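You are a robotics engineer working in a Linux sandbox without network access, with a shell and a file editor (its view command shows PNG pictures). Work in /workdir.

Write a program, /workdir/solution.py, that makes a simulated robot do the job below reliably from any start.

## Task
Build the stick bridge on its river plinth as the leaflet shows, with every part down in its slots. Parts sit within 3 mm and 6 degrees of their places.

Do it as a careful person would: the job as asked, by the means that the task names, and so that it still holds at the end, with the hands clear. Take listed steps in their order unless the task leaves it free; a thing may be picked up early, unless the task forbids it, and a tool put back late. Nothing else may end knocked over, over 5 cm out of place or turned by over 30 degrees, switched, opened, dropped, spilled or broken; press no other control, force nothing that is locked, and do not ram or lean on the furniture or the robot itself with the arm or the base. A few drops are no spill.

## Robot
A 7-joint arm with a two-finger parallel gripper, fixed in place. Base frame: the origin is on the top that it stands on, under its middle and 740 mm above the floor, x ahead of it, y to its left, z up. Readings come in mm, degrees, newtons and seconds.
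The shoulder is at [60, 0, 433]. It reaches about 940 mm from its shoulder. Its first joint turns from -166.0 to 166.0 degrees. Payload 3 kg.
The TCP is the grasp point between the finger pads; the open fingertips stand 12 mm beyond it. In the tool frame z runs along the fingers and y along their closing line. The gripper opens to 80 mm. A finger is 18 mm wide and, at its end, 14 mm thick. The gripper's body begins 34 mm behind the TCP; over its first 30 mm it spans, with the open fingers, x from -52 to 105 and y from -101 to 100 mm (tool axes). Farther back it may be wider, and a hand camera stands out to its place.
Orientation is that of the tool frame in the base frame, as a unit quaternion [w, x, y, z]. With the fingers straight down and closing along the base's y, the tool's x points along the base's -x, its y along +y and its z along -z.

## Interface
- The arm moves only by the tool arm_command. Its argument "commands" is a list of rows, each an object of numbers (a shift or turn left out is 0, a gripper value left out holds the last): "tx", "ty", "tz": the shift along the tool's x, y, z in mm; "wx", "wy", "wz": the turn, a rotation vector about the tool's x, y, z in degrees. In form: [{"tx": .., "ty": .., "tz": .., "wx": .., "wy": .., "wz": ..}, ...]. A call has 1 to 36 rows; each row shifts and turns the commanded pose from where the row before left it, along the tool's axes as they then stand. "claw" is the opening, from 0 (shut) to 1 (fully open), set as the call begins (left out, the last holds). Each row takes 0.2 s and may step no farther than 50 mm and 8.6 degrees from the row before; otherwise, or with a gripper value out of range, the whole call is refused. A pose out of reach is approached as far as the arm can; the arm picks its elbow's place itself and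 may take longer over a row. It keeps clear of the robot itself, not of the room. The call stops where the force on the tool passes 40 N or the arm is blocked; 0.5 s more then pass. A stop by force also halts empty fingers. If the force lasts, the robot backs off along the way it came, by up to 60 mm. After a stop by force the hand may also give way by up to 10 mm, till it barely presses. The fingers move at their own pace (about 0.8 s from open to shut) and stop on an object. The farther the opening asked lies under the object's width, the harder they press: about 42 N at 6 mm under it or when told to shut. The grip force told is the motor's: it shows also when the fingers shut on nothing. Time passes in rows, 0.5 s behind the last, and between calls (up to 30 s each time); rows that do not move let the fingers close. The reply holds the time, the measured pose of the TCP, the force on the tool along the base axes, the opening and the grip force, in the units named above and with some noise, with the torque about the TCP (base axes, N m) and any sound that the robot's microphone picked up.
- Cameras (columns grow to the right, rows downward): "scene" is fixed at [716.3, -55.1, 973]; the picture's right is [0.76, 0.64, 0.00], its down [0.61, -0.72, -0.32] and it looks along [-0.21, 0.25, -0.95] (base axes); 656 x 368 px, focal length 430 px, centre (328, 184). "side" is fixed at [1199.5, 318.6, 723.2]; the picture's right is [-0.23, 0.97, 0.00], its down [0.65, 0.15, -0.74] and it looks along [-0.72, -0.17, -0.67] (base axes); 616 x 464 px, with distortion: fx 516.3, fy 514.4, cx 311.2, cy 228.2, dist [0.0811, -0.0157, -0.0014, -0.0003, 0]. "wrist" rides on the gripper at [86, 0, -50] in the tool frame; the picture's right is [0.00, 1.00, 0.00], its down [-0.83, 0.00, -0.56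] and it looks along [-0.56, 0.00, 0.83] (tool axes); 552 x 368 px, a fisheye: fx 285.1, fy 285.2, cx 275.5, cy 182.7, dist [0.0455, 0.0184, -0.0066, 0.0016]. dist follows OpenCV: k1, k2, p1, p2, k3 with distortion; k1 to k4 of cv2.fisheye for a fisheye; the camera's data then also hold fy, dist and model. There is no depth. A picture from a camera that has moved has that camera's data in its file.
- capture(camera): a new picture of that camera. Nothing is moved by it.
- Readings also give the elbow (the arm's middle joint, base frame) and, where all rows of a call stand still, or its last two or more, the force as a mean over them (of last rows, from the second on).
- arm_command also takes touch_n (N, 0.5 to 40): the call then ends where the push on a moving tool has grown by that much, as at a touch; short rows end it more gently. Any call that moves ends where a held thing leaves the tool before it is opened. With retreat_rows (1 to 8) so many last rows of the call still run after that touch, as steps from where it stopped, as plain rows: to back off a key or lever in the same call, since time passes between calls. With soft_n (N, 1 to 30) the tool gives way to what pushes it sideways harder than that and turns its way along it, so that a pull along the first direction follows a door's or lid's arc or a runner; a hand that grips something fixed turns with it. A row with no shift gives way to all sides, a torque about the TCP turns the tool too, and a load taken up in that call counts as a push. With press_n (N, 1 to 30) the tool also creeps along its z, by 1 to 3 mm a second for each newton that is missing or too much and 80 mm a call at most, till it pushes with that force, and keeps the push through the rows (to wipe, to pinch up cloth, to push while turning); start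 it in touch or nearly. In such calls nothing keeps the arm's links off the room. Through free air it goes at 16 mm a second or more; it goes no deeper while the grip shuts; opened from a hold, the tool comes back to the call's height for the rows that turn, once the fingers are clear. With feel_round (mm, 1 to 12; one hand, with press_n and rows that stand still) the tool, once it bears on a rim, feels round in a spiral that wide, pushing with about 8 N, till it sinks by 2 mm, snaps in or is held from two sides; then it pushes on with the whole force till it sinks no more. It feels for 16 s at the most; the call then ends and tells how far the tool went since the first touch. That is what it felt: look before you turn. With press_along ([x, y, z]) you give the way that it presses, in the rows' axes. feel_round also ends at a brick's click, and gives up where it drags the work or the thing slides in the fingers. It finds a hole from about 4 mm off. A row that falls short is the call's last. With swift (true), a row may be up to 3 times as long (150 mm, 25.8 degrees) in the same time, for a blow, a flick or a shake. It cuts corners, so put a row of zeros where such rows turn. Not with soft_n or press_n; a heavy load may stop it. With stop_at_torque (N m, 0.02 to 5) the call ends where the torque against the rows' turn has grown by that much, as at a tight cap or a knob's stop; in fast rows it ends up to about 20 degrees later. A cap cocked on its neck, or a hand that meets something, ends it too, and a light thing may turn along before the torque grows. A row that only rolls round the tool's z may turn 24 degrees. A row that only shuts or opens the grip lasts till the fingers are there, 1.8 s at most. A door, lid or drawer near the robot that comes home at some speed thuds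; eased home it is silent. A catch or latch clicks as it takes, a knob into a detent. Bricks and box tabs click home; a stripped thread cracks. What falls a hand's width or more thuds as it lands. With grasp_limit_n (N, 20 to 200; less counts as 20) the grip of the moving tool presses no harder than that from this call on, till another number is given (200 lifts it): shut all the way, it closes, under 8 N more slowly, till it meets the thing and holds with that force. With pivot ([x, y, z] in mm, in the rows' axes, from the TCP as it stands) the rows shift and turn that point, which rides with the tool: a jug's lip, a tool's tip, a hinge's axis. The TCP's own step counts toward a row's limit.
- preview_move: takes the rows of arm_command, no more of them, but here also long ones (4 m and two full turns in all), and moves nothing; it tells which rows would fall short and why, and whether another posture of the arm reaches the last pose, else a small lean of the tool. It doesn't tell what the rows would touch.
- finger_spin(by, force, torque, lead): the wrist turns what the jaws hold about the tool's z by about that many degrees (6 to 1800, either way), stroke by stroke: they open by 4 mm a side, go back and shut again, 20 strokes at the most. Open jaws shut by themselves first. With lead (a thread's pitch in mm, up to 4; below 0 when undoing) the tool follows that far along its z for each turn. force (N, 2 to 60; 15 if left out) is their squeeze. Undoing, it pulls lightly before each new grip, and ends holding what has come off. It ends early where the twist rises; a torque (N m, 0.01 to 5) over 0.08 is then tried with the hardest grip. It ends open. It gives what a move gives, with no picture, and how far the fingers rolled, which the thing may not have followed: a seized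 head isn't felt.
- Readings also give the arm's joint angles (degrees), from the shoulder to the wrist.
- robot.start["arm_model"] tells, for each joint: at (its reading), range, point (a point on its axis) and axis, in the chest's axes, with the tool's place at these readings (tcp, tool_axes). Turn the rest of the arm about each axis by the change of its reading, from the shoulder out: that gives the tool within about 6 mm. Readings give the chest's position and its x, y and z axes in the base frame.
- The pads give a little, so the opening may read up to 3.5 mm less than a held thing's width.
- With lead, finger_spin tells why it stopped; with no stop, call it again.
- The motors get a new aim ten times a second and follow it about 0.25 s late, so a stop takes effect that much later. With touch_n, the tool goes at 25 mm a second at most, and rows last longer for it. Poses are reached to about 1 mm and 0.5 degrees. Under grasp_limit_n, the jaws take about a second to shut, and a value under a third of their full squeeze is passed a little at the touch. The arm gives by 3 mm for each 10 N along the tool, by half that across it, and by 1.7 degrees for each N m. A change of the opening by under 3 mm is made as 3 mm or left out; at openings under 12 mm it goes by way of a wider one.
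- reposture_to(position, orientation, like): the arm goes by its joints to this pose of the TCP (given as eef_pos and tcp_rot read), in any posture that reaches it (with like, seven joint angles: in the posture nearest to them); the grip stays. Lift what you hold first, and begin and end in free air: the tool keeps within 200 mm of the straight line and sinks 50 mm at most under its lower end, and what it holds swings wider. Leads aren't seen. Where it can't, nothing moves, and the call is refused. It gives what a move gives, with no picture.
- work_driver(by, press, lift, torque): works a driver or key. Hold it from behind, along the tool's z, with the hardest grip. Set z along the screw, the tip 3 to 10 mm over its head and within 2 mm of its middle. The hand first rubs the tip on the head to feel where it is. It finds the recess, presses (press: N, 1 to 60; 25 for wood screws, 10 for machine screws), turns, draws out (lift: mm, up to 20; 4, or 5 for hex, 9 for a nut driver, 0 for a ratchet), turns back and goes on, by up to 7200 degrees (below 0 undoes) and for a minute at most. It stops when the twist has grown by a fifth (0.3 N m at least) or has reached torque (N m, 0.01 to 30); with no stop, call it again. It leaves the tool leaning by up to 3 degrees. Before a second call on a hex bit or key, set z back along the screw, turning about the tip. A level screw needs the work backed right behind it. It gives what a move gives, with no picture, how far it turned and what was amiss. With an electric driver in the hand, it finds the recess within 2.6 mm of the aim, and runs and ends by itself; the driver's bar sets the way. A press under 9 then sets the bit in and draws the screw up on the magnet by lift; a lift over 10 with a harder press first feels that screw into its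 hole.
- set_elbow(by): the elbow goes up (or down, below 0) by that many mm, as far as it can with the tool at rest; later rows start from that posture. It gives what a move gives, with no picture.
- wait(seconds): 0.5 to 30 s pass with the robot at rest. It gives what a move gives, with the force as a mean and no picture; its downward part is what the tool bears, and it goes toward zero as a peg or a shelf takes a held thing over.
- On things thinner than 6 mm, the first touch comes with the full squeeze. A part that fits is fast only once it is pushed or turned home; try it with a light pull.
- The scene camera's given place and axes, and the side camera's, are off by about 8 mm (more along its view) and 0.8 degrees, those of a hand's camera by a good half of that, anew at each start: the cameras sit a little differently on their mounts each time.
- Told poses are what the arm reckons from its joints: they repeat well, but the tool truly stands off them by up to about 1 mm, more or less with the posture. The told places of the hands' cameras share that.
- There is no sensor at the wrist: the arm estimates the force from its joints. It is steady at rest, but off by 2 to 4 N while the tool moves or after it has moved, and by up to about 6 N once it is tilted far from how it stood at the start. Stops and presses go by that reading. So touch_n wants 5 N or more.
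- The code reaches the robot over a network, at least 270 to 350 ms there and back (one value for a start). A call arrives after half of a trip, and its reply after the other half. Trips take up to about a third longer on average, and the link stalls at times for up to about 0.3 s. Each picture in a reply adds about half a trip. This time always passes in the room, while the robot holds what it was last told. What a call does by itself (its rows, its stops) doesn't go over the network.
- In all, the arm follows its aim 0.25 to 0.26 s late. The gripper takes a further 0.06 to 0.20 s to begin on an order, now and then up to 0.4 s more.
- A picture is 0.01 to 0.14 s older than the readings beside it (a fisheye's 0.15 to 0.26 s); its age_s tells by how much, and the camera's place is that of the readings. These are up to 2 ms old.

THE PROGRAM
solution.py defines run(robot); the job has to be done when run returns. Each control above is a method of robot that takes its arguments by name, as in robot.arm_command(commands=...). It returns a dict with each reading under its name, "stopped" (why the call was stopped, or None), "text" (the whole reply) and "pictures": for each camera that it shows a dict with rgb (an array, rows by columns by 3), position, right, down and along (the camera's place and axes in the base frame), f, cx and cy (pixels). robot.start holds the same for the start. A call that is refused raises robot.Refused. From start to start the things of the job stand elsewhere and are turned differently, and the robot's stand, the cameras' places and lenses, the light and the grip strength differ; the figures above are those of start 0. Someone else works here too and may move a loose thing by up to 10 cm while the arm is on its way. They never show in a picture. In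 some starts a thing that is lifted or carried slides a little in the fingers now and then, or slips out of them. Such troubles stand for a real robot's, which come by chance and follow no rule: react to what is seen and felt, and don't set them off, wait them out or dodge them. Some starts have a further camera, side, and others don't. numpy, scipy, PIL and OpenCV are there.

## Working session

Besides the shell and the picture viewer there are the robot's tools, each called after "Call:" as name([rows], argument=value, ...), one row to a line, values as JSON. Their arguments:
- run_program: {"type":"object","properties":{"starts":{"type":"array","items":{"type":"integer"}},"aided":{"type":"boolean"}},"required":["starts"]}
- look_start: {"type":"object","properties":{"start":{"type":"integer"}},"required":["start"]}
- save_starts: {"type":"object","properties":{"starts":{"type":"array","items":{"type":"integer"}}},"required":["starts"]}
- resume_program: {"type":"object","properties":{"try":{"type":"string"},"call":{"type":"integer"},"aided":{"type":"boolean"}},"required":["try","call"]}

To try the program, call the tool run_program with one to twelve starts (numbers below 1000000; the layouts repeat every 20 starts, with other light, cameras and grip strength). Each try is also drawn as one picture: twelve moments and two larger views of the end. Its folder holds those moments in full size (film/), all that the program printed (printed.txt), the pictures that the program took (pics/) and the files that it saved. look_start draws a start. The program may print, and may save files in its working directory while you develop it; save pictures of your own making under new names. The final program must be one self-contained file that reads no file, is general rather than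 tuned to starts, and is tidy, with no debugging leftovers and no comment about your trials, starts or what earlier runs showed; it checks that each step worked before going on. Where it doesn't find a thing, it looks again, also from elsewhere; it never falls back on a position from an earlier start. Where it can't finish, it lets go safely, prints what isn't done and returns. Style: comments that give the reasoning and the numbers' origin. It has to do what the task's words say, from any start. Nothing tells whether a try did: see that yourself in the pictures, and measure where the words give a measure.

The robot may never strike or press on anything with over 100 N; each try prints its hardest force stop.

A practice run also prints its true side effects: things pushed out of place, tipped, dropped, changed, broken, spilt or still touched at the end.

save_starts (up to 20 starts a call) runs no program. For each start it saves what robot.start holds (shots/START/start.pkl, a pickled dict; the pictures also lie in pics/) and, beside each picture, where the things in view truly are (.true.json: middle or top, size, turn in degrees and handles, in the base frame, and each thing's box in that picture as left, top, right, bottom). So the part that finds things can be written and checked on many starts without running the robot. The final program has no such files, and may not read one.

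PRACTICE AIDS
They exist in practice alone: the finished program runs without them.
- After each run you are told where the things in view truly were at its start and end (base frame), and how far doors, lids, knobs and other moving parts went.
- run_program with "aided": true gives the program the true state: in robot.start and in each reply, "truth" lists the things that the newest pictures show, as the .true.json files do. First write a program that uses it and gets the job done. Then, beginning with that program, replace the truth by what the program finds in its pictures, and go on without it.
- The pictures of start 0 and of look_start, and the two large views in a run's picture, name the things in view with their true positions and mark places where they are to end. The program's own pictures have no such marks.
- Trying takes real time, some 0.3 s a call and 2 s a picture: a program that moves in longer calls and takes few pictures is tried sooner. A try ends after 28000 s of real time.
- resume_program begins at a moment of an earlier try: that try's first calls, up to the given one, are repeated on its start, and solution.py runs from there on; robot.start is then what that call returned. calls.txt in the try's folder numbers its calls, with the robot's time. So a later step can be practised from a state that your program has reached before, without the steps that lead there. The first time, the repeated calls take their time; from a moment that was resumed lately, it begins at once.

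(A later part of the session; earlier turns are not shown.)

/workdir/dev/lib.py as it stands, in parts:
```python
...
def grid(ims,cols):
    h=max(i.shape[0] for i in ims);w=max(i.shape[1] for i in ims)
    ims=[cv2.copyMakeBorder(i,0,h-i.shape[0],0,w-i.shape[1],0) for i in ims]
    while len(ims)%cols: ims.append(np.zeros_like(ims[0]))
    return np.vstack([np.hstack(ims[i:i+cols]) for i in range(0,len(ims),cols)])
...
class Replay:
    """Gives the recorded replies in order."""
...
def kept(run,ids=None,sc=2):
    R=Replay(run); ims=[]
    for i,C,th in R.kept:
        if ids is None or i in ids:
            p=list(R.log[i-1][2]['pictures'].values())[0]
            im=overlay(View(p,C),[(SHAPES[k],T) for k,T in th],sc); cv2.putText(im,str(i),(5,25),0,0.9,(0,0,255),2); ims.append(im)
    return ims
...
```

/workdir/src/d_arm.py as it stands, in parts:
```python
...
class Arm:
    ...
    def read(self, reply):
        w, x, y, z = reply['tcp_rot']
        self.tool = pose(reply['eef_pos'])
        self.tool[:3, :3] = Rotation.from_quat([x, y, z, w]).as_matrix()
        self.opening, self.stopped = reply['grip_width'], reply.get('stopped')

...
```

```bash
cd /workdir && cat src/b_vision.py dev/tail.py dev/lib.py mk.sh
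```

```text
# --------------------------------------------------------------------------------------- pictures

def camera_pose(picture):
    """The camera's told pose: x right, y down, z along its view."""
    T = pose(picture['position'])
    axes = np.column_stack([picture[name] for name in ('right', 'down', 'along')])
    T[:3, :3] = Rotation.from_matrix(axes).as_matrix()
    return T


def sample(image, pixels):
    """The image's values at pixels (any shape, last axis column and row); 0 outside."""
    flat = pixels.reshape(-1, 2).astype(np.float32)
    grid = np.resize(flat, (len(flat) // 1024 + 1, 1024, 2))     # remap limits a side's length
    values = cv2.remap(image, grid, None, cv2.INTER_LINEAR)
    return values.reshape(-1, *image.shape[2:])[:len(flat)].reshape(pixels.shape[:-1] + image.shape[2:])


def ramp(value, low, high):
    return np.clip((value - low) / (high - low), 0, 1)


def colours(rgb):
    """How surely each pixel shows each of the kit's materials (0 to 1).

    Ratios of the channels hardly change with the light. In the logarithms of red/green and
    green/blue, grey is near (0.05, 0.05), the board (0.5, 0.2), the woods (0.1, 0.3) to (0.55, 0.85)
    and the ties (0.2, 0.9); only the plinth's blue and green have less red than green.
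    """
    r, g, b = cv2.split(np.log(rgb + 12))
    red, yellow = r - g, g - b
    paint = ramp(-red, 0.03, 0.1)
    bleached = ramp(rgb[..., 1], 238, 248) * ramp(yellow, 0.03, 0.06)     # a deck in full light
    wood = np.maximum(ramp(yellow - red / 3, 0.11, 0.18), bleached) * (1 - paint)
    return {'paint': paint, 'wood': wood, 'yellow': ramp(yellow - 1.5 * red, 0.25, 0.45) * wood,
            'board': ramp(red, 0.25, 0.35) * (1 - wood)}


class View:
    """One picture, with the pose of its camera and the things of the robot that show in it."""

    def __init__(self, picture, camera, tool=None, blockers=()):
        self.picture, self.camera, self.tool, self.blockers = picture, camera, tool, list(blockers)
        self.rgb = cv2.GaussianBlur(picture['rgb'].astype(np.float32), (0, 0), 0.7)
        # Edges of colour count for more than edges of brightness, which shadows and grain make too.
        r, g, b = cv2.split(self.rgb)
        self.tones = cv2.merge([(r + g + b) / 3, 1.2 * (r - g), 1.5 * (g - b)])
        self.slopes = {}
        self.colours = colours(self.rgb)

    def pixels(self, points, frame=np.eye(4)):
        """Where points, given in a frame, show in the picture (OpenCV's lens models)."""
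        x, y, z = np.moveaxis(moved(inv(self.camera) @ frame, points), -1, 0)
        p, k = self.picture, self.picture.get('dist', np.zeros(5))
        if p.get('model') == 'fisheye':
            r = np.hypot(x, y) + 1e-9
            angle = np.minimum(np.arctan2(r, z), 1.5)
            scale = angle * np.polyval([*k[::-1], 1], angle ** 2) / r
        else:
            z = np.maximum(z, 1)
            r2 = np.minimum((x * x + y * y) / (z * z), 1)
            scale = (1 + r2 * (k[0] + r2 * k[1])) / z
        return np.stack([p['f'] * x * scale + p['cx'], p.get('fy', p['f']) * y * scale + p['cy']], -1)

    def shows(self, pixels, border=3):
        rows, columns = self.rgb.shape[:2]
        return np.all((pixels > border) & (pixels < (columns - 1 - border, rows - 1 - border)), -1)

    def hidden(self, points, frame, others):
        """Whether any of the placed shapes, or the hand, hides each point."""
        eye, hidden = self.camera[:3, 3], np.zeros(len(points), bool)
        points = moved(frame, points)
        rays = unit(points - eye)
        for shape, T in [*others, *self.blockers]:
            to_middle = moved(T, shape.middle) - eye
            near = ~hidden & (np.linalg.norm(np.cross(rays, to_middle), axis=1) < shape.radius)
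            if near.any():
                into = inv(T)
                hidden[near] = shape.hides(moved(into, eye), moved(into, points[near]))
        return hidden

    def uncovered(self, placed):
        """A mask of the pixels that show neither the hand nor any of the placed shapes."""
        mask = np.ones(self.rgb.shape[:2], np.uint8)
        for shape, T in [*placed, *self.blockers]:
            for outline in shape.outlines:
                ahead = moved(inv(self.camera) @ T, outline)[:, 2] > 5
                if ahead.sum() > 2:
                    pixels = self.pixels(outline[ahead], T).round().astype(np.int32)
                    cv2.fillConvexPoly(mask, cv2.convexHull(pixels), 0)
        return cv2.erode(mask, np.ones((7, 7), np.uint8), borderValue=0)

    def filled(self, shape, T, colour, others):
        """For each of a shape's inner points that is in view, whether the picture has this colour."""
        pixels = self.pixels(shape.inner, T)
        return sample(self.colours[colour], pixels)[self.shows(pixels) & ~self.hidden(shape.inner, T, others)]

    def edges(self, shape, T, placed):
        """A shape's edge points that no placed shape hides, and the edges' directions there."""
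        sight = unit(moved(inv(T), self.camera[:3, 3]) - shape.points)
        one, other = (np.sum(n * sight, 1) for n in np.split(shape.normals, 2, axis=1))
        outline = (one > 0) != (other > 0)
        # A face that is seen nearly edge-on is too thin a stripe to have two edges.
        crease = shape.sharp & (np.minimum(one, other) > 0.2)
        crosswise = np.abs(np.sum(shape.tangents * sight, 1)) < 0.95
        use = np.flatnonzero((outline | crease) & crosswise & self.shows(self.pixels(shape.points, T)))
        lifted = shape.points[use] + 0.15 * unit(shape.normals[use, :3] + shape.normals[use, 3:])
        use = use[~self.hidden(lifted, T, placed)]
        return shape.points[use], shape.tangents[use]

    def across(self, points, tangents, T):
        """Pixels of edge points, with the unit vectors across their edges."""
        at = self.pixels(points, T)
        along = unit(self.pixels(points + 0.2 * tangents, T) - at)
        return at, along[..., ::-1] * (1, -1)

    def zoom(self, points, T):
        """Pixels to the mm at each point."""
        return self.picture['f'] / np.linalg.norm(moved(T, points) - self.camera[:3, 3], axis=1)

    def match(self, at, normal, reach):
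        """How far across each edge the picture's own edge lies, and how clear that is (0 to 1)."""
        most = np.ceil(np.max(reach)) + 8
        steps = np.arange(-most, most + 0.1, 0.5)
        lines = at[:, None] + steps[:, None] * normal[:, None]
        along = (normal[:, ::-1] * (1, -1))[:, None]
        profile = sum(sample(self.tones, lines + k * along) for k in (-1.2, 0, 1.2)) / 3
        slope = np.linalg.norm(profile[:, 2:] - profile[:, :-2], axis=2)
        slope *= self.shows(lines[:, 1:-1], 1) / (30 + profile[:, 12:-12, 0].mean(1, keepdims=True))
        before, here, after, steps = slope[:, 11:-13], slope[:, 12:-12], slope[:, 13:-11], steps[13:-13]
        # Grain and stacked sticks make rows of edges; a part's own edge has a quiet side.
        busy = cv2.dilate(slope, np.ones((1, 9)))
        strength = np.maximum(here - np.minimum(busy[:, 4:-20], busy[:, 20:-4]), 0)
        merit = ((here >= before) & (here > after)) * np.minimum(strength, 0.25) ** 0.7 \
            * np.exp(-(steps / np.reshape(reach, (-1, 1))) ** 2)
        pick = np.arange(len(at)), merit.argmax(1)
        before, here, after = before[pick], here[pick], after[pick]
        fine = np.clip(0.5 * (before - after) / (before - 2 * here + after - 1e-9), -1, 1)
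        return steps[pick[1]] + 0.5 * fine, ramp(strength[pick], 0.01, 0.06) * (merit[pick] > 0)

    def edginess(self, at, normal, blur):
        """How much the picture has an edge of this direction near each pixel (0 to 1)."""
        if blur not in self.slopes:
            light = 30 + cv2.GaussianBlur(self.tones[..., 0], (0, 0), 3)
            dx, dy = (cv2.Sobel(self.tones, -1, k, 1 - k) / 8 / light[..., None] for k in (1, 0))
            # With its angle doubled, an edge's direction can be averaged whichever side is lighter.
            field = cv2.merge([np.sum(dx * dx - dy * dy, 2), np.sum(2 * dx * dy, 2)])
            size = np.linalg.norm(field, axis=2, keepdims=True) + 1e-9
            field *= np.clip((np.sqrt(size) - 0.015) / 0.12, 0, 1) / size
            self.slopes[blur] = cv2.GaussianBlur(field, (0, 0), blur)
        field = sample(self.slopes[blur], at)
        x, y = normal[..., 0], normal[..., 1]
        return np.maximum(field[..., 0] * (x * x - y * y) + field[..., 1] * 2 * x * y, 0)


ROUNDS = ((2, 4), (1, 3), (0.5, 2), (0.4, 1.5))      # an edge is sought within so many mm or pixels


def adjust(group, views, place, spread, others, rounds=ROUNDS):
    """Fits the edges of a rigid group of placed shapes to pictures.

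    place(x, view) is the motion of the group for the unknowns x, and spread is how far each unknown
    may be expected to lie from 0. Gives x, and the share of the edges that were found in place.
    """
    spread = np.asarray(spread, float)
    x, share = np.zeros(len(spread)), 0.0
    nudges = np.eye(len(x)) * 0.01
    for mm, pixels in rounds:
        found = []
        for view in views:
            motion, nudged = place(x, view), [place(x + d, view) for d in nudges]
            placed = [(shape, motion @ T) for shape, T in group]
            for shape, T in group:
                points, tangents = view.edges(shape, motion @ T, [*placed, *others])
                if len(points):
                    at, normal = view.across(points, tangents, motion @ T)
                    zoom = view.zoom(points, motion @ T)
                    reach = np.maximum(pixels, mm * zoom)
                    found.append(np.column_stack(
                        [*view.match(at, normal, reach), reach, np.maximum(1, MODEL_ERROR * zoom),
                         *(np.sum((view.pixels(points, M @ T) - at) * normal, 1) / 0.01 for M in nudged)]))
        if sum(map(len, found)) < 20:
            return x, 0.0
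        found = np.vstack(found)
        (miss, clear, reach, play), slope = found[:, :4].T, found[:, 4:]
        step = np.zeros(len(x))
        for scale in np.geomspace(1, 0.3, 5):       # sheds wrong matches by degrees
            weight = clear / play ** 2 / (1 + ((miss - slope @ step) / (scale * reach)) ** 2) ** 2
            step = np.linalg.solve(slope.T @ (weight[:, None] * slope) + np.diag(spread ** -2),
                                   slope.T @ (weight * miss) - x / spread ** 2)
        x = x + step
        share = np.mean(clear * (np.abs(miss - slope @ step) < play))
    return x, share


def fit_group(group, frame, views, others, spread, rounds=ROUNDS):
    """The motion that fits a group; spread is for shifts and turns along the frame's axes."""
    back = inv(frame)

    def place(x, view=None):
        return frame @ pose(x[:3], x[3:]) @ back

    x, share = adjust(group, views, place, spread, others, rounds)
    return place(x), share


def fit(shape, T, views, others, spread, frame=None):
    """A shape's pose near T; spread is about its middle along the base axes, or in a given frame."""
    frame = pose(moved(T, shape.middle)) if frame is None else frame
    motion, share = fit_group([(shape, T)], frame, views, others, spread)
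    return motion @ T, share


def ranked(shape, poses, views, others, step):
    """Poses that lie step mm apart near the first one, those that meet most edges first."""
    poses = np.array(poses)
    turns, score = poses[:, :3, :3].transpose(0, 2, 1), np.zeros(len(poses))
    for view in views:
        points, tangents = view.edges(shape, poses[0], [(shape, poses[0]), *others])
        if len(points):
            every = len(points) // 150 + 1
            blur = max(1, round(step * np.median(view.zoom(points, poses[0])) / 2))
            points, tangents = points[::every], tangents[::every]
            at, normal = view.across(points @ turns + poses[:, None, :3, 3], tangents @ turns, np.eye(4))
            score += every * view.edginess(at, normal, blur).sum(1)
    return poses[np.argsort(-score)]


def best_fit(shape, poses, step, views, others, spread, frame=None):
    """The best fit from the first pose and from the likeliest others, and its share of edges.

    Wood grain and the joints between sticks are edges too, so one fit alone may lock on to them.
    """
    starts = [poses[0]]
    for T in ranked(shape, poses, views, others, step)[:300]:
        if len(starts) < 6 and all(np.abs(moved(T - old, shape.corners)).max() > 2 * step for old in starts):
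            starts.append(T)
    T, _ = max((fit(shape, T, views, others, spread, frame) for T in starts), key=lambda found: found[1])
    return fit(shape, T, views, others, spread, frame)


# ---- development aids
import pickle, time, traceback
np.set_printoptions(suppress=True, linewidth=200, precision=2)
LOG, KEPT = [], []
def vec(T): return np.r_[T[:3, 3], turn_of(T)].round(2)
def debug(*a):
    print(f'[{len(LOG)}]', *(f'{x:.2f}' if isinstance(x, (float, np.floating)) else x for x in a))
def keep(view, things):
    names = {id(s): k for k, s in SHAPES.items()}
    KEPT.append((len(LOG), view.camera.copy(), [(names[id(s)], T.copy()) for s, T in things]))
class Recorder:
    def __init__(self, robot):
        self.robot, self.start, self.Refused = robot, robot.start, robot.Refused
    def __getattr__(self, name):
        def call(**kw):
            r = getattr(self.robot, name)(**kw)
            LOG.append((name, kw, r))
            if name not in ('capture', 'preview_move') and (r.get('stopped') or 'sound' in r.get('text', '')):
                debug('     !', name, r.get('stopped'), r.get('sound', ''))
            return r
        return call
plain_run = run
def run(robot):
    t0 = time.process_time()
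    try:
        plain_run(Recorder(robot))
    except Exception:
        print(traceback.format_exc())
    ts = [r['t'] for n, k, r in LOG if 't' in r]
    print('calls', len(LOG), 'pictures', sum(n == 'capture' for n, k, r in LOG), 'previews', sum(n == 'preview_move' for n, k, r in LOG), 't', ts[-1:], 'cpu', round(time.process_time() - t0))
    pickle.dump((robot.start, LOG, KEPT), open('log.pkl', 'wb'))
import glob,pickle,sys,time,json
exec(''.join(open(f).read() for f in sorted(glob.glob('/workdir/src/*.py'))))
def overlay(view,things,sc=3,crop=None,g=0.8,others=()):
    im=cv2.resize(np.clip((view.picture['rgb'][...,::-1]/255.)**g*255,0,255).astype(np.uint8),None,fx=sc,fy=sc,interpolation=cv2.INTER_CUBIC)
    for i,(sh,T) in enumerate(things):
        p,t=view.edges(sh,T,list(things)+list(others))
        if not len(p): continue
        at,n=view.across(p,t,T); m,c=view.match(at,n,1.5)
        for a,nn,mm,cc in zip(at,n,m,c):
            q=(a+0.5)*sc-0.5; tt=nn[::-1]*(1,-1)*sc*0.8
            col=(0,255,0) if abs(mm)<0.5 and cc>.5 else (255,255,0) if abs(mm)<1 and cc>.5 else (255,0,255)
            cv2.line(im,tuple(((q-tt)*16).astype(int)),tuple(((q+tt)*16).astype(int)),col,1,cv2.LINE_AA,4)
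    for sh,T in view.blockers:
        for a in view.pixels(sh.points,T): cv2.circle(im,tuple((a*sc).astype(int)),1,(0,0,255),-1)
    if crop: im=im[crop[2]*sc:crop[3]*sc,crop[0]*sc:crop[1]*sc]
    return im
def grid(ims,cols):
    h=max(i.shape[0] for i in ims);w=max(i.shape[1] for i in ims)
    ims=[cv2.copyMakeBorder(i,0,h-i.shape[0],0,w-i.shape[1],0) for i in ims]
    while len(ims)%cols: ims.append(np.zeros_like(ims[0]))
    return np.vstack([np.hstack(ims[i:i+cols]) for i in range(0,len(ims),cols)])
def vec(T): return np.r_[T[:3,3],turn_of(T)].round(2)
np.set_printoptions(suppress=True,linewidth=200)
def debug(*a): print(*(f'{x:.2f}' if isinstance(x, (float, np.floating)) else x for x in a))
def keep(*a): pass
class End(Exception): pass
class Replay:
    """Gives the recorded replies in order."""
    class Refused(Exception): pass
    def __init__(s,run,upto=10**9):
        s.start,s.log,s.kept=pickle.load(open(glob.glob(f'/workdir/runs/{run:03d}_*/log.pkl')[0],'rb')); s.i=0; s.upto=upto
    def __getattr__(s,name):
        def call(**kw):
            if s.i>=min(len(s.log),s.upto): raise End()
            n,k,r=s.log[s.i]; s.i+=1
            if n!=name: raise End(f'call {s.i}: {name} but log has {n}')
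            return r
        return call
def kept(run,ids=None,sc=2):
    R=Replay(run); ims=[]
    for i,C,th in R.kept:
        if ids is None or i in ids:
            p=list(R.log[i-1][2]['pictures'].values())[0]
            im=overlay(View(p,C),[(SHAPES[k],T) for k,T in th],sc); cv2.putText(im,str(i),(5,25),0,0.9,(0,0,255),2); ims.append(im)
    return ims
def pics(run,ids,sc=1):
    R=Replay(run); ims=[]
    for i in ids:
        im=cv2.resize(list(R.log[i-1][2]['pictures'].values())[0]['rgb'][...,::-1],None,fx=sc,fy=sc,interpolation=cv2.INTER_CUBIC); cv2.putText(im,str(i),(5,25),0,0.9,(0,0,255),2); ims.append(im)
    return ims
#!/bin/bash
cd /workdir; cat src/*.py dev/tail.py $1 > solution.py; python3 -c "import ast;ast.parse(open('solution.py').read())" && wc -l solution.py
```

Call:
run_program(starts=[18])

```text
start 18: the program ran to its end; ended at 340 s after 270 calls; force stops 0; side effects: none; picture: runs/010_start18/film.png
truly, at the start (base frame, mm): bridge pier middle [400.0, -241.0, 39.0], turned 90.0 degrees; bridge pier middle [520.0, -241.0, 39.0], turned 90.0 degrees; bridge pier middle [640.0, -241.0, 39.0], turned 90.0 degrees; road deck middle [738.0, -228.0, 31.0], turned 90.0 degrees; road deck middle [738.0, -84.0, 31.0], turned 90.0 degrees; side truss middle [305.0, -151.0, 57.0], turned 90.0 degrees; side truss middle [240.0, -151.0, 57.0], turned 90.0 degrees; cross tie middle [812.0, -221.0, 26.0], turned 0.0 degrees; cross tie middle [812.0, -91.0, 26.0], turned 0.0 degrees; cross tie middle [862.0, -156.0, 26.0], turned 0.0 degrees; stick bridge leaflet middle [506.0, 165.0, 133.0], turned 15.0 degrees; river plinth middle [520.0, -111.0, 25.0], turned 0.0 degrees; red craft board middle [520.0, -156.0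, 18.0], turned 0.0 degrees
truly, at the end (base frame, mm): bridge pier middle [405.0, -111.0, 43.0], turned 180.0 degrees; bridge pier middle [519.0, -111.0, 43.0], turned 180.0 degrees; bridge pier middle [633.0, -111.0, 43.0], turned 180.0 degrees; road deck middle [576.0, -111.0, 57.0], turned 0.0 degrees; road deck middle [462.0, -111.0, 57.0], turned 0.0 degrees; side truss middle [520.0, -78.0, 83.0], turned 0.0 degrees; side truss middle [519.0, -144.0, 83.0], turned 0.0 degrees; cross tie middle [462.0, -112.0, 114.0], turned 0.0 degrees; cross tie middle [520.0, -111.0, 114.0], turned 0.0 degrees; cross tie middle [577.0, -112.0, 114.0], turned 0.0 degrees; river plinth middle [519.0, -111.0, 25.0], turned 0.0 degrees; red craft board middle [520.0, -156.0, 18.0], turned 0.0 degrees; stick bridge leaflet middle [506.0, 165.0, 133.0], turned 15.0 degrees
  ] 0.96
[207]   gripped 11.10 [-0.02 -0.42  0.03  0.28 -0.09  0.29]
[211]   registered [-0.07  0.11 -0.02 -0.07  0.03  0.04] 0.70
[211]   in hand [ 0.88 -0.42 -0.28  0.12 -0.13  0.49] 0.90
[217]      ! arm_command stopped in row 1: the force on the tool changed by as much as was asked; the commanded pose now lies on the row's line, as far along as the tool got 
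[217]   pushed to [ 0.05 -0.62  0.11 -0.1  -0.02 -0.07]
[218]   registered [ 0.28 -0.08 -0.17 -0.09  0.09  0.02] 0.69
[218]   in hand [-0.12  0.01  0.01  0.15 -0.15 -0.09] 0.95
[218]   seat [ 0.19  0.24 -0.13] [0.37 0.3  0.17]
[221]   registered [ 0.15 -0.02  0.07 -0.09  0.14  0.03] 0.69
[221]   placed tie at (0, 0, 88) of the plinth [ 0.23 -0.37  0.04  0.01  0.    0.1 ] 0.98
[222] TAKE tie at (813, -221, 19) for tie at (-57, 0, 88) of the plinth 0 0 20 0
[225]   close look [ 0.86  0.03  0.34  0.   -0.07 -0.24] 1.00
[230]   gripped 11.00 [ 0.05  0.07  0.25 -0.33  0.29 -0.06]
[234]   registered [ 0.36 -0.15  0.11  0.04  0.15 -0.1 ] 0.75
[234]   in hand [0.27 0.12 0.22 0.   1.77 0.07] 1.00
[236]   registered [ 0.22 -0.11  0.04  0.06  0.17 -0.09] 0.72
[236]   in hand [ 0.   -0.02 -0.02 -0.02 -0.01 -0.  ] 0.97
[242]      ! arm_command stopped in row 1: the force on the tool changed by as much as was asked; the commanded pose now lies on the row's line, as far along as the tool got 
[242]   pushed to [ 0.02  0.47 -0.12  0.39 -0.07 -0.22]
[243]   registered [ 0.04  0.27  0.02 -0.06  0.14 -0.09] 0.73
[243]   in hand [-0.11 -0.    0.    0.01  0.56  0.02] 0.95
[243]   seat [-0.59 -0.37 -0.17] [-0.02 -0.23  0.38]
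[246]   registered [-0.1  -0.14 -0.19  0.02  0.14  0.01] 0.73
[246]   placed tie at (-57, 0, 88) of the plinth [-0.33  0.35  0.08 -0.26  0.32  0.25] 1.00
[247] TAKE tie at (863, -156, 18) for tie at (57, 0, 88) of the plinth 0 0 30 30
[250]   close look [ 0.47  1.04 -0.01  0.04 -0.03 -0.01] 0.80
[257]   gripped 11.20 [ 0.33 -0.04  0.86  0.16 -0.16 -0.55]
[261]   registered [ 0.02 -0.26 -0.2   0.03  0.12 -0.04] 0.77
[261]   in hand [-0.21 -0.03 -1.41  0.03  0.49 -0.07] 1.00
[265]   pushed to [ 0.49 -0.5   0.4   0.38  0.12  0.15]
[266]   registered [-0.18 -0.43 -0.44  0.24  0.1  -0.01] 0.73
[266]   in hand [-0.77  0.07  0.91  0.09  2.43 -0.04] 1.00
[266]   seat [ 0.57 -1.06 -3.27] [ 0.74 -0.35  1.14]
[269]   registered [-0.1  -0.27 -0.47  0.02  0.17 -0.08] 0.76
[269]   placed tie at (57, 0, 88) of the plinth [-0.62 -0.75  0.2  -0.29  0.09  0.04] 1.00
calls 270 pictures 54 previews 12 t [340.3] cpu 25
```

View /workdir/runs/010_start18/film.png

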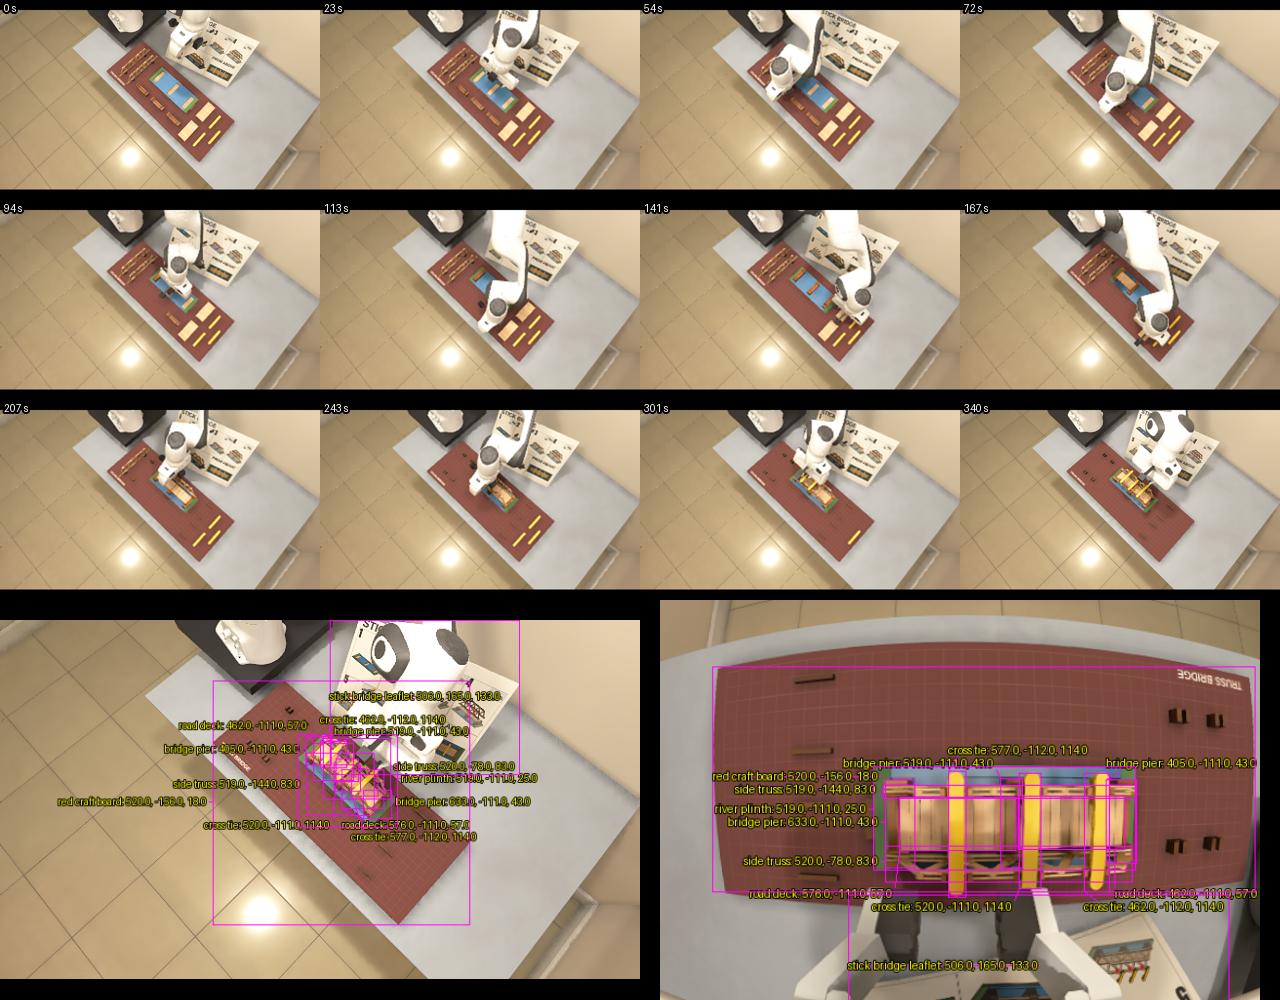

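```bash
cd /workdir && git add -A src dev mk.sh >/dev/null 2>&1; git commit -qm "first full build" ; grep -v "registered\|candidate" runs/010_start18/printed.txt | cut -c1-170 | head -80
```

```text
[11] calibrated [ 0.7   5.13  5.1   0.15  0.22  0.09 -2.55  5.91  0.04 -0.07  0.02  0.03] 0.92 (520, -111, 19) -0.06
[19] parts tie at (863, -156, 18) tie at (813, -92, 18) tie at (813, -221, 19) deck at (738, -84, 27) deck at (738, -228, 27) pier at (400, -241, 18) pier at (520, -242, 
[20] TAKE pier at (400, -241, 18) for pier at (-114, 0, 4) of the plinth 0 33 0 0
[23]   close look [ 0.74  0.08  0.25  0.01 -0.01 -0.08] 0.75
[26]   gripped 21.60 [ 0.43 -0.2  -0.34 -0.21 -0.1   0.1 ]
[30]   in hand [-0.23 -0.21 -0.73  0.04  0.27  0.45] 0.87
[36]      ! arm_command stopped in row 1: the force on the tool changed by as much as was asked; the commanded pose now lies on the row's line, as far along as the tool g
[36]   pushed to [-0.39  0.58  0.03 -0.07  0.01  0.1 ]
[37]   in hand [-0.08  0.02 -0.11 -0.03  0.08 -0.12] 0.80
[37]   seat [-0.38 -0.03  0.05] [-0.28  0.07  0.25]
[40]   placed pier at (-114, 0, 4) of the plinth [ 0.24  0.11 -0.16 -0.32 -0.03  0.07] 0.91
[41] TAKE pier at (520, -242, 18) for pier at (0, 0, 4) of the plinth 0 0 0 0
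[44]   close look [ 1.32 -0.01  0.47  0.14 -0.17 -0.12] 0.97
[48]   gripped 21.50 [-0.21 -0.23 -0.   -0.34  0.05  0.04]
[52]   in hand [ 0.07 -0.23 -0.22 -0.16  0.17  0.01] 0.96
[58]      ! arm_command stopped in row 1: the force on the tool changed by as much as was asked; the commanded pose now lies on the row's line, as far along as the tool g
[58]   pushed to [ 0.38  0.46 -4.79 -0.08  0.08  0.16]
[59]   in hand [-0.06  0.01 -0.05 -0.03  0.12  0.04] 0.97
[59]   seat [-0.12 -0.11  4.63] [0.19 0.06 4.9 ]
[61]   in hand [ 0.05 -0.   -0.01  0.01  0.03  0.01] 0.96
[67]      ! arm_command stopped in row 1: the force on the tool changed by as much as was asked; the commanded pose now lies on the row's line, as far along as the tool g
[67]   pushed to [-0.47  0.38  0.07  0.32 -0.2   0.18]
[68]   in hand [-0.05 -0.08  0.46 -0.05  0.3   0.09] 0.98
[68]   seat [-0.48  0.02 -0.61] [ 0.12  0.21 -0.36]
[71]   placed pier at (0, 0, 4) of the plinth [ 0.09  0.28 -0.35 -0.16  0.   -0.13] 0.85
[72] TAKE pier at (640, -242, 18) for pier at (114, 0, 4) of the plinth 0 0 0 0
[75]   close look [ 0.33  0.4   0.46  0.   -0.14 -0.15] 0.98
[81]   gripped 21.50 [ 0.22 -0.07 -0.29  0.31  0.29  0.16]
[85]   in hand [-0.1  -0.07 -0.36  0.07 -0.19 -0.08] 0.98
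[91]      ! arm_command stopped in row 1: the force on the tool changed by as much as was asked; the commanded pose now lies on the row's line, as far along as the tool g
[91]   pushed to [ 0.24 -0.17  0.04  0.05 -0.1  -0.05]
[92]   in hand [ 0.04 -0.01  0.19  0.06  0.21  0.07] 0.96
[92]   seat [ 0.32 -0.26 -0.37] [ 0.4  -0.17 -0.19]
[95]   placed pier at (114, 0, 4) of the plinth [ 0.54  0.21 -0.43 -0.08 -0.1   0.03] 0.87
[96] TAKE deck at (738, -84, 27) for deck at (-57, 0, 34) of the plinth 0 0 0 0
[99]   close look [ 0.08  0.28  0.82 -0.01  0.21  0.09] 0.94
[105]   gripped 49.80 [ 0.23 -0.39  0.53  0.   -0.12  0.06]
[109]   in hand [ 0.37 -0.36  0.39 -0.05  0.06 -0.  ] 0.84
[115]      ! arm_command stopped in row 1: the force on the tool changed by as much as was asked; the commanded pose now lies on the row's line, as far along as the tool 
[115]   pushed to [ 0.64 -0.5   0.1   0.04 -0.03  0.04]
[116]   in hand [ 0.56  0.   -0.28  0.06  0.07  0.04] 0.86
[116]   seat [-1.37 -0.3   0.06] [-1.35 -0.26  0.28]
[119]   placed deck at (-57, 0, 34) of the plinth [-0.56 -0.27  0.58  0.39  0.15 -0.01] 0.86
[120] TAKE deck at (738, -228, 27) for deck at (57, 0, 34) of the plinth 0 0 0 0
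[123]   close look [0.48 0.1  0.98 0.01 0.41 0.07] 0.84
[127]   gripped 49.80 [ 0.13 -0.08  0.11 -0.2   0.12  0.06]
[131]   in hand [ 0.    0.    0.27  0.08 -0.32  0.05] 0.91
[137]      ! arm_command stopped in row 1: the force on the tool changed by as much as was asked; the commanded pose now lies on the row's line, as far along as the tool 
[137]   pushed to [ 0.14  0.52 -0.78 -0.16  0.26 -0.24]
[138]   in hand [ 0.06 -0.02 -0.03 -0.05 -0.22  0.01] 0.90
[138]   seat [-0.58 -0.29  0.19] [-0.39  0.17  0.49]
[141]   placed deck at (57, 0, 34) of the plinth [-0.31  0.07  0.41  0.47  0.38  0.36] 0.93
[142] TAKE truss at (304, -151, 27) for truss at (0, 33, 34) of the plinth 0 -28.50 0 0
[145]   close look [ 0.21 -0.6   0.02 -0.12 -0.03 -0.14] 0.80
[149]   gripped 5.30 [-0.06 -0.46  0.26  0.11 -0.07 -0.03]
[153]   in hand [ 0.65 -0.55  4.12 -0.1   6.19 -0.01] 0.73
[155]   in hand [-0.43 -0.18  0.42  0.07 -0.53  0.23] 0.79
[161]      ! arm_command stopped in row 1: the force on the tool changed by as much as was asked; the commanded pose now lies on the row's line, as far along as the tool 
[161]   pushed to [-0.03  0.38  0.05  0.29  0.39  0.26]
[162]   in hand [ 0.01  0.19 -4.69  0.23 -3.4  -0.12] 0.83
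[162]   seat [-0.92 -0.34  0.13] [ 3.08  0.45 13.63]
[164]   in hand [-0.01  0.06  0.04  0.03 -0.07 -0.07] 0.87
[166]   in hand [-0.05 -0.04  0.01 -0.02 -0.02  0.02] 0.82
[172]      ! arm_command stopped in row 1: the force on the tool changed by as much as was asked; the commanded pose now lies on the row's line, as far along as the tool 
[172]   pushed to [ 0.19 -0.03 -0.9  -0.26  0.24  0.05]
[173]   in hand [-0.    0.02  0.01  0.08 -0.18  0.04] 0.84
[173]   seat [-0.53 -0.32 -0.23] [-0.42  0.41  0.12]
[176]   placed truss at (0, 33, 34) of the plinth [-0.39  0.23  0.01  0.22  0.08 -0.01] 0.77
[177] TAKE truss at (239, -151, 27) for truss at (0, -33, 34) of the plinth 0 -28.50 0 0
[180]   close look [-0.06 -0.92  0.09 -0.08 -0.01 -0.08] 0.79
[185]   gripped 5.30 [-0.31 -0.54 -0.44  0.17  0.24 -0.26]
[189]   in hand [ 0.5  -0.62 -0.31 -0.11  0.11 -0.18] 0.86
[195]      ! arm_command stopped in row 1: the force on the tool changed by as much as was asked; the commanded pose now lies on the row's line, as far along as the tool 
[195]   pushed to [ 0.23  0.01  0.47 -0.05  0.02 -0.16]
[196]   in hand [ 0.01  0.01 -0.03  0.26  0.07  0.03] 0.83
[196]   seat [-0.88 -0.31 -0.25] [-0.71  0.44  0.36]
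[199]   placed truss at (0, -33, 34) of the plinth [-0.72 -0.1  -0.05  0.    0.14  0.17] 0.78
[200] TAKE tie at (813, -92, 18) for tie at (0, 0, 88) of the plinth 0 0 0 0
[203]   close look [ 1.92  0.2   0.52  0.01 -0.13 -0.  ] 0.96
[207]   gripped 11.10 [-0.02 -0.42  0.03  0.28 -0.09  0.29]bash: git: command not found
```

```bash
cd /workdir && mkdir -p bak && cp -r src bak/src_010 && cat > /tmp/v.py <<'E'
import sys; sys.path.insert(0,'/workdir/dev')
exec(open('/workdir/dev/lib.py').read())
cv2.imwrite('/tmp/v.png',grid(kept(10,[153,155,162,164],1.5 and 2),2)[::1,::1])
R=Replay(10)
for i in (57,58,59,66,67,160,161,172,195,217,242,265):
    n,k,r=R.log[i-1]; print(i,n,r.get('ft_force'),r.get('torque'),r.get('eef_pos'),r.get('finger_force'))
E
python3 /tmp/v.py
```

```text
57 arm_command [0.2, 0.1, -0.1] [0.02, 0.04, 0.0] [520.2, -109.9, 55.0] 36.5
58 arm_command [-1.3, 0.6, 0.8] [0.07, -0.1, -0.32] [519.6, -110.9, 51.2] 37.4
59 capture None None None None
66 arm_command [-0.3, -0.3, 1.1] [0.05, -0.23, -0.14] [519.8, -111.0, 55.2] 37.2
67 arm_command [1.0, 0.1, 1.9] [0.27, -0.13, -0.09] [519.0, -110.5, 46.4] 36.7
160 arm_command [-1.3, 0.3, 2.4] [0.06, -0.18, -0.06] [490.6, -78.4, 129.1] 37.0
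161 arm_command [-0.9, 0.0, 3.3] [0.18, -0.09, -0.12] [490.8, -77.5, 118.1] 36.8
172 arm_command [-1.6, 0.9, 2.1] [-0.11, -0.13, 0.04] [490.8, -77.8, 113.2] 36.5
195 arm_command [-1.6, -1.3, 3.5] [0.28, -0.08, 0.0] [491.3, -143.9, 113.8] 37.5
217 arm_command [-0.5, -0.9, 2.9] [0.16, -0.19, 0.06] [519.9, -109.9, 124.1] 36.7
242 arm_command [0.6, -0.2, 3.4] [0.06, 0.1, -0.02] [462.1, -110.8, 125.3] 36.6
265 arm_command [-0.2, 0.3, 8.7] [0.3, 0.25, -0.13] [576.8, -112.5, 124.1] 37.0
```

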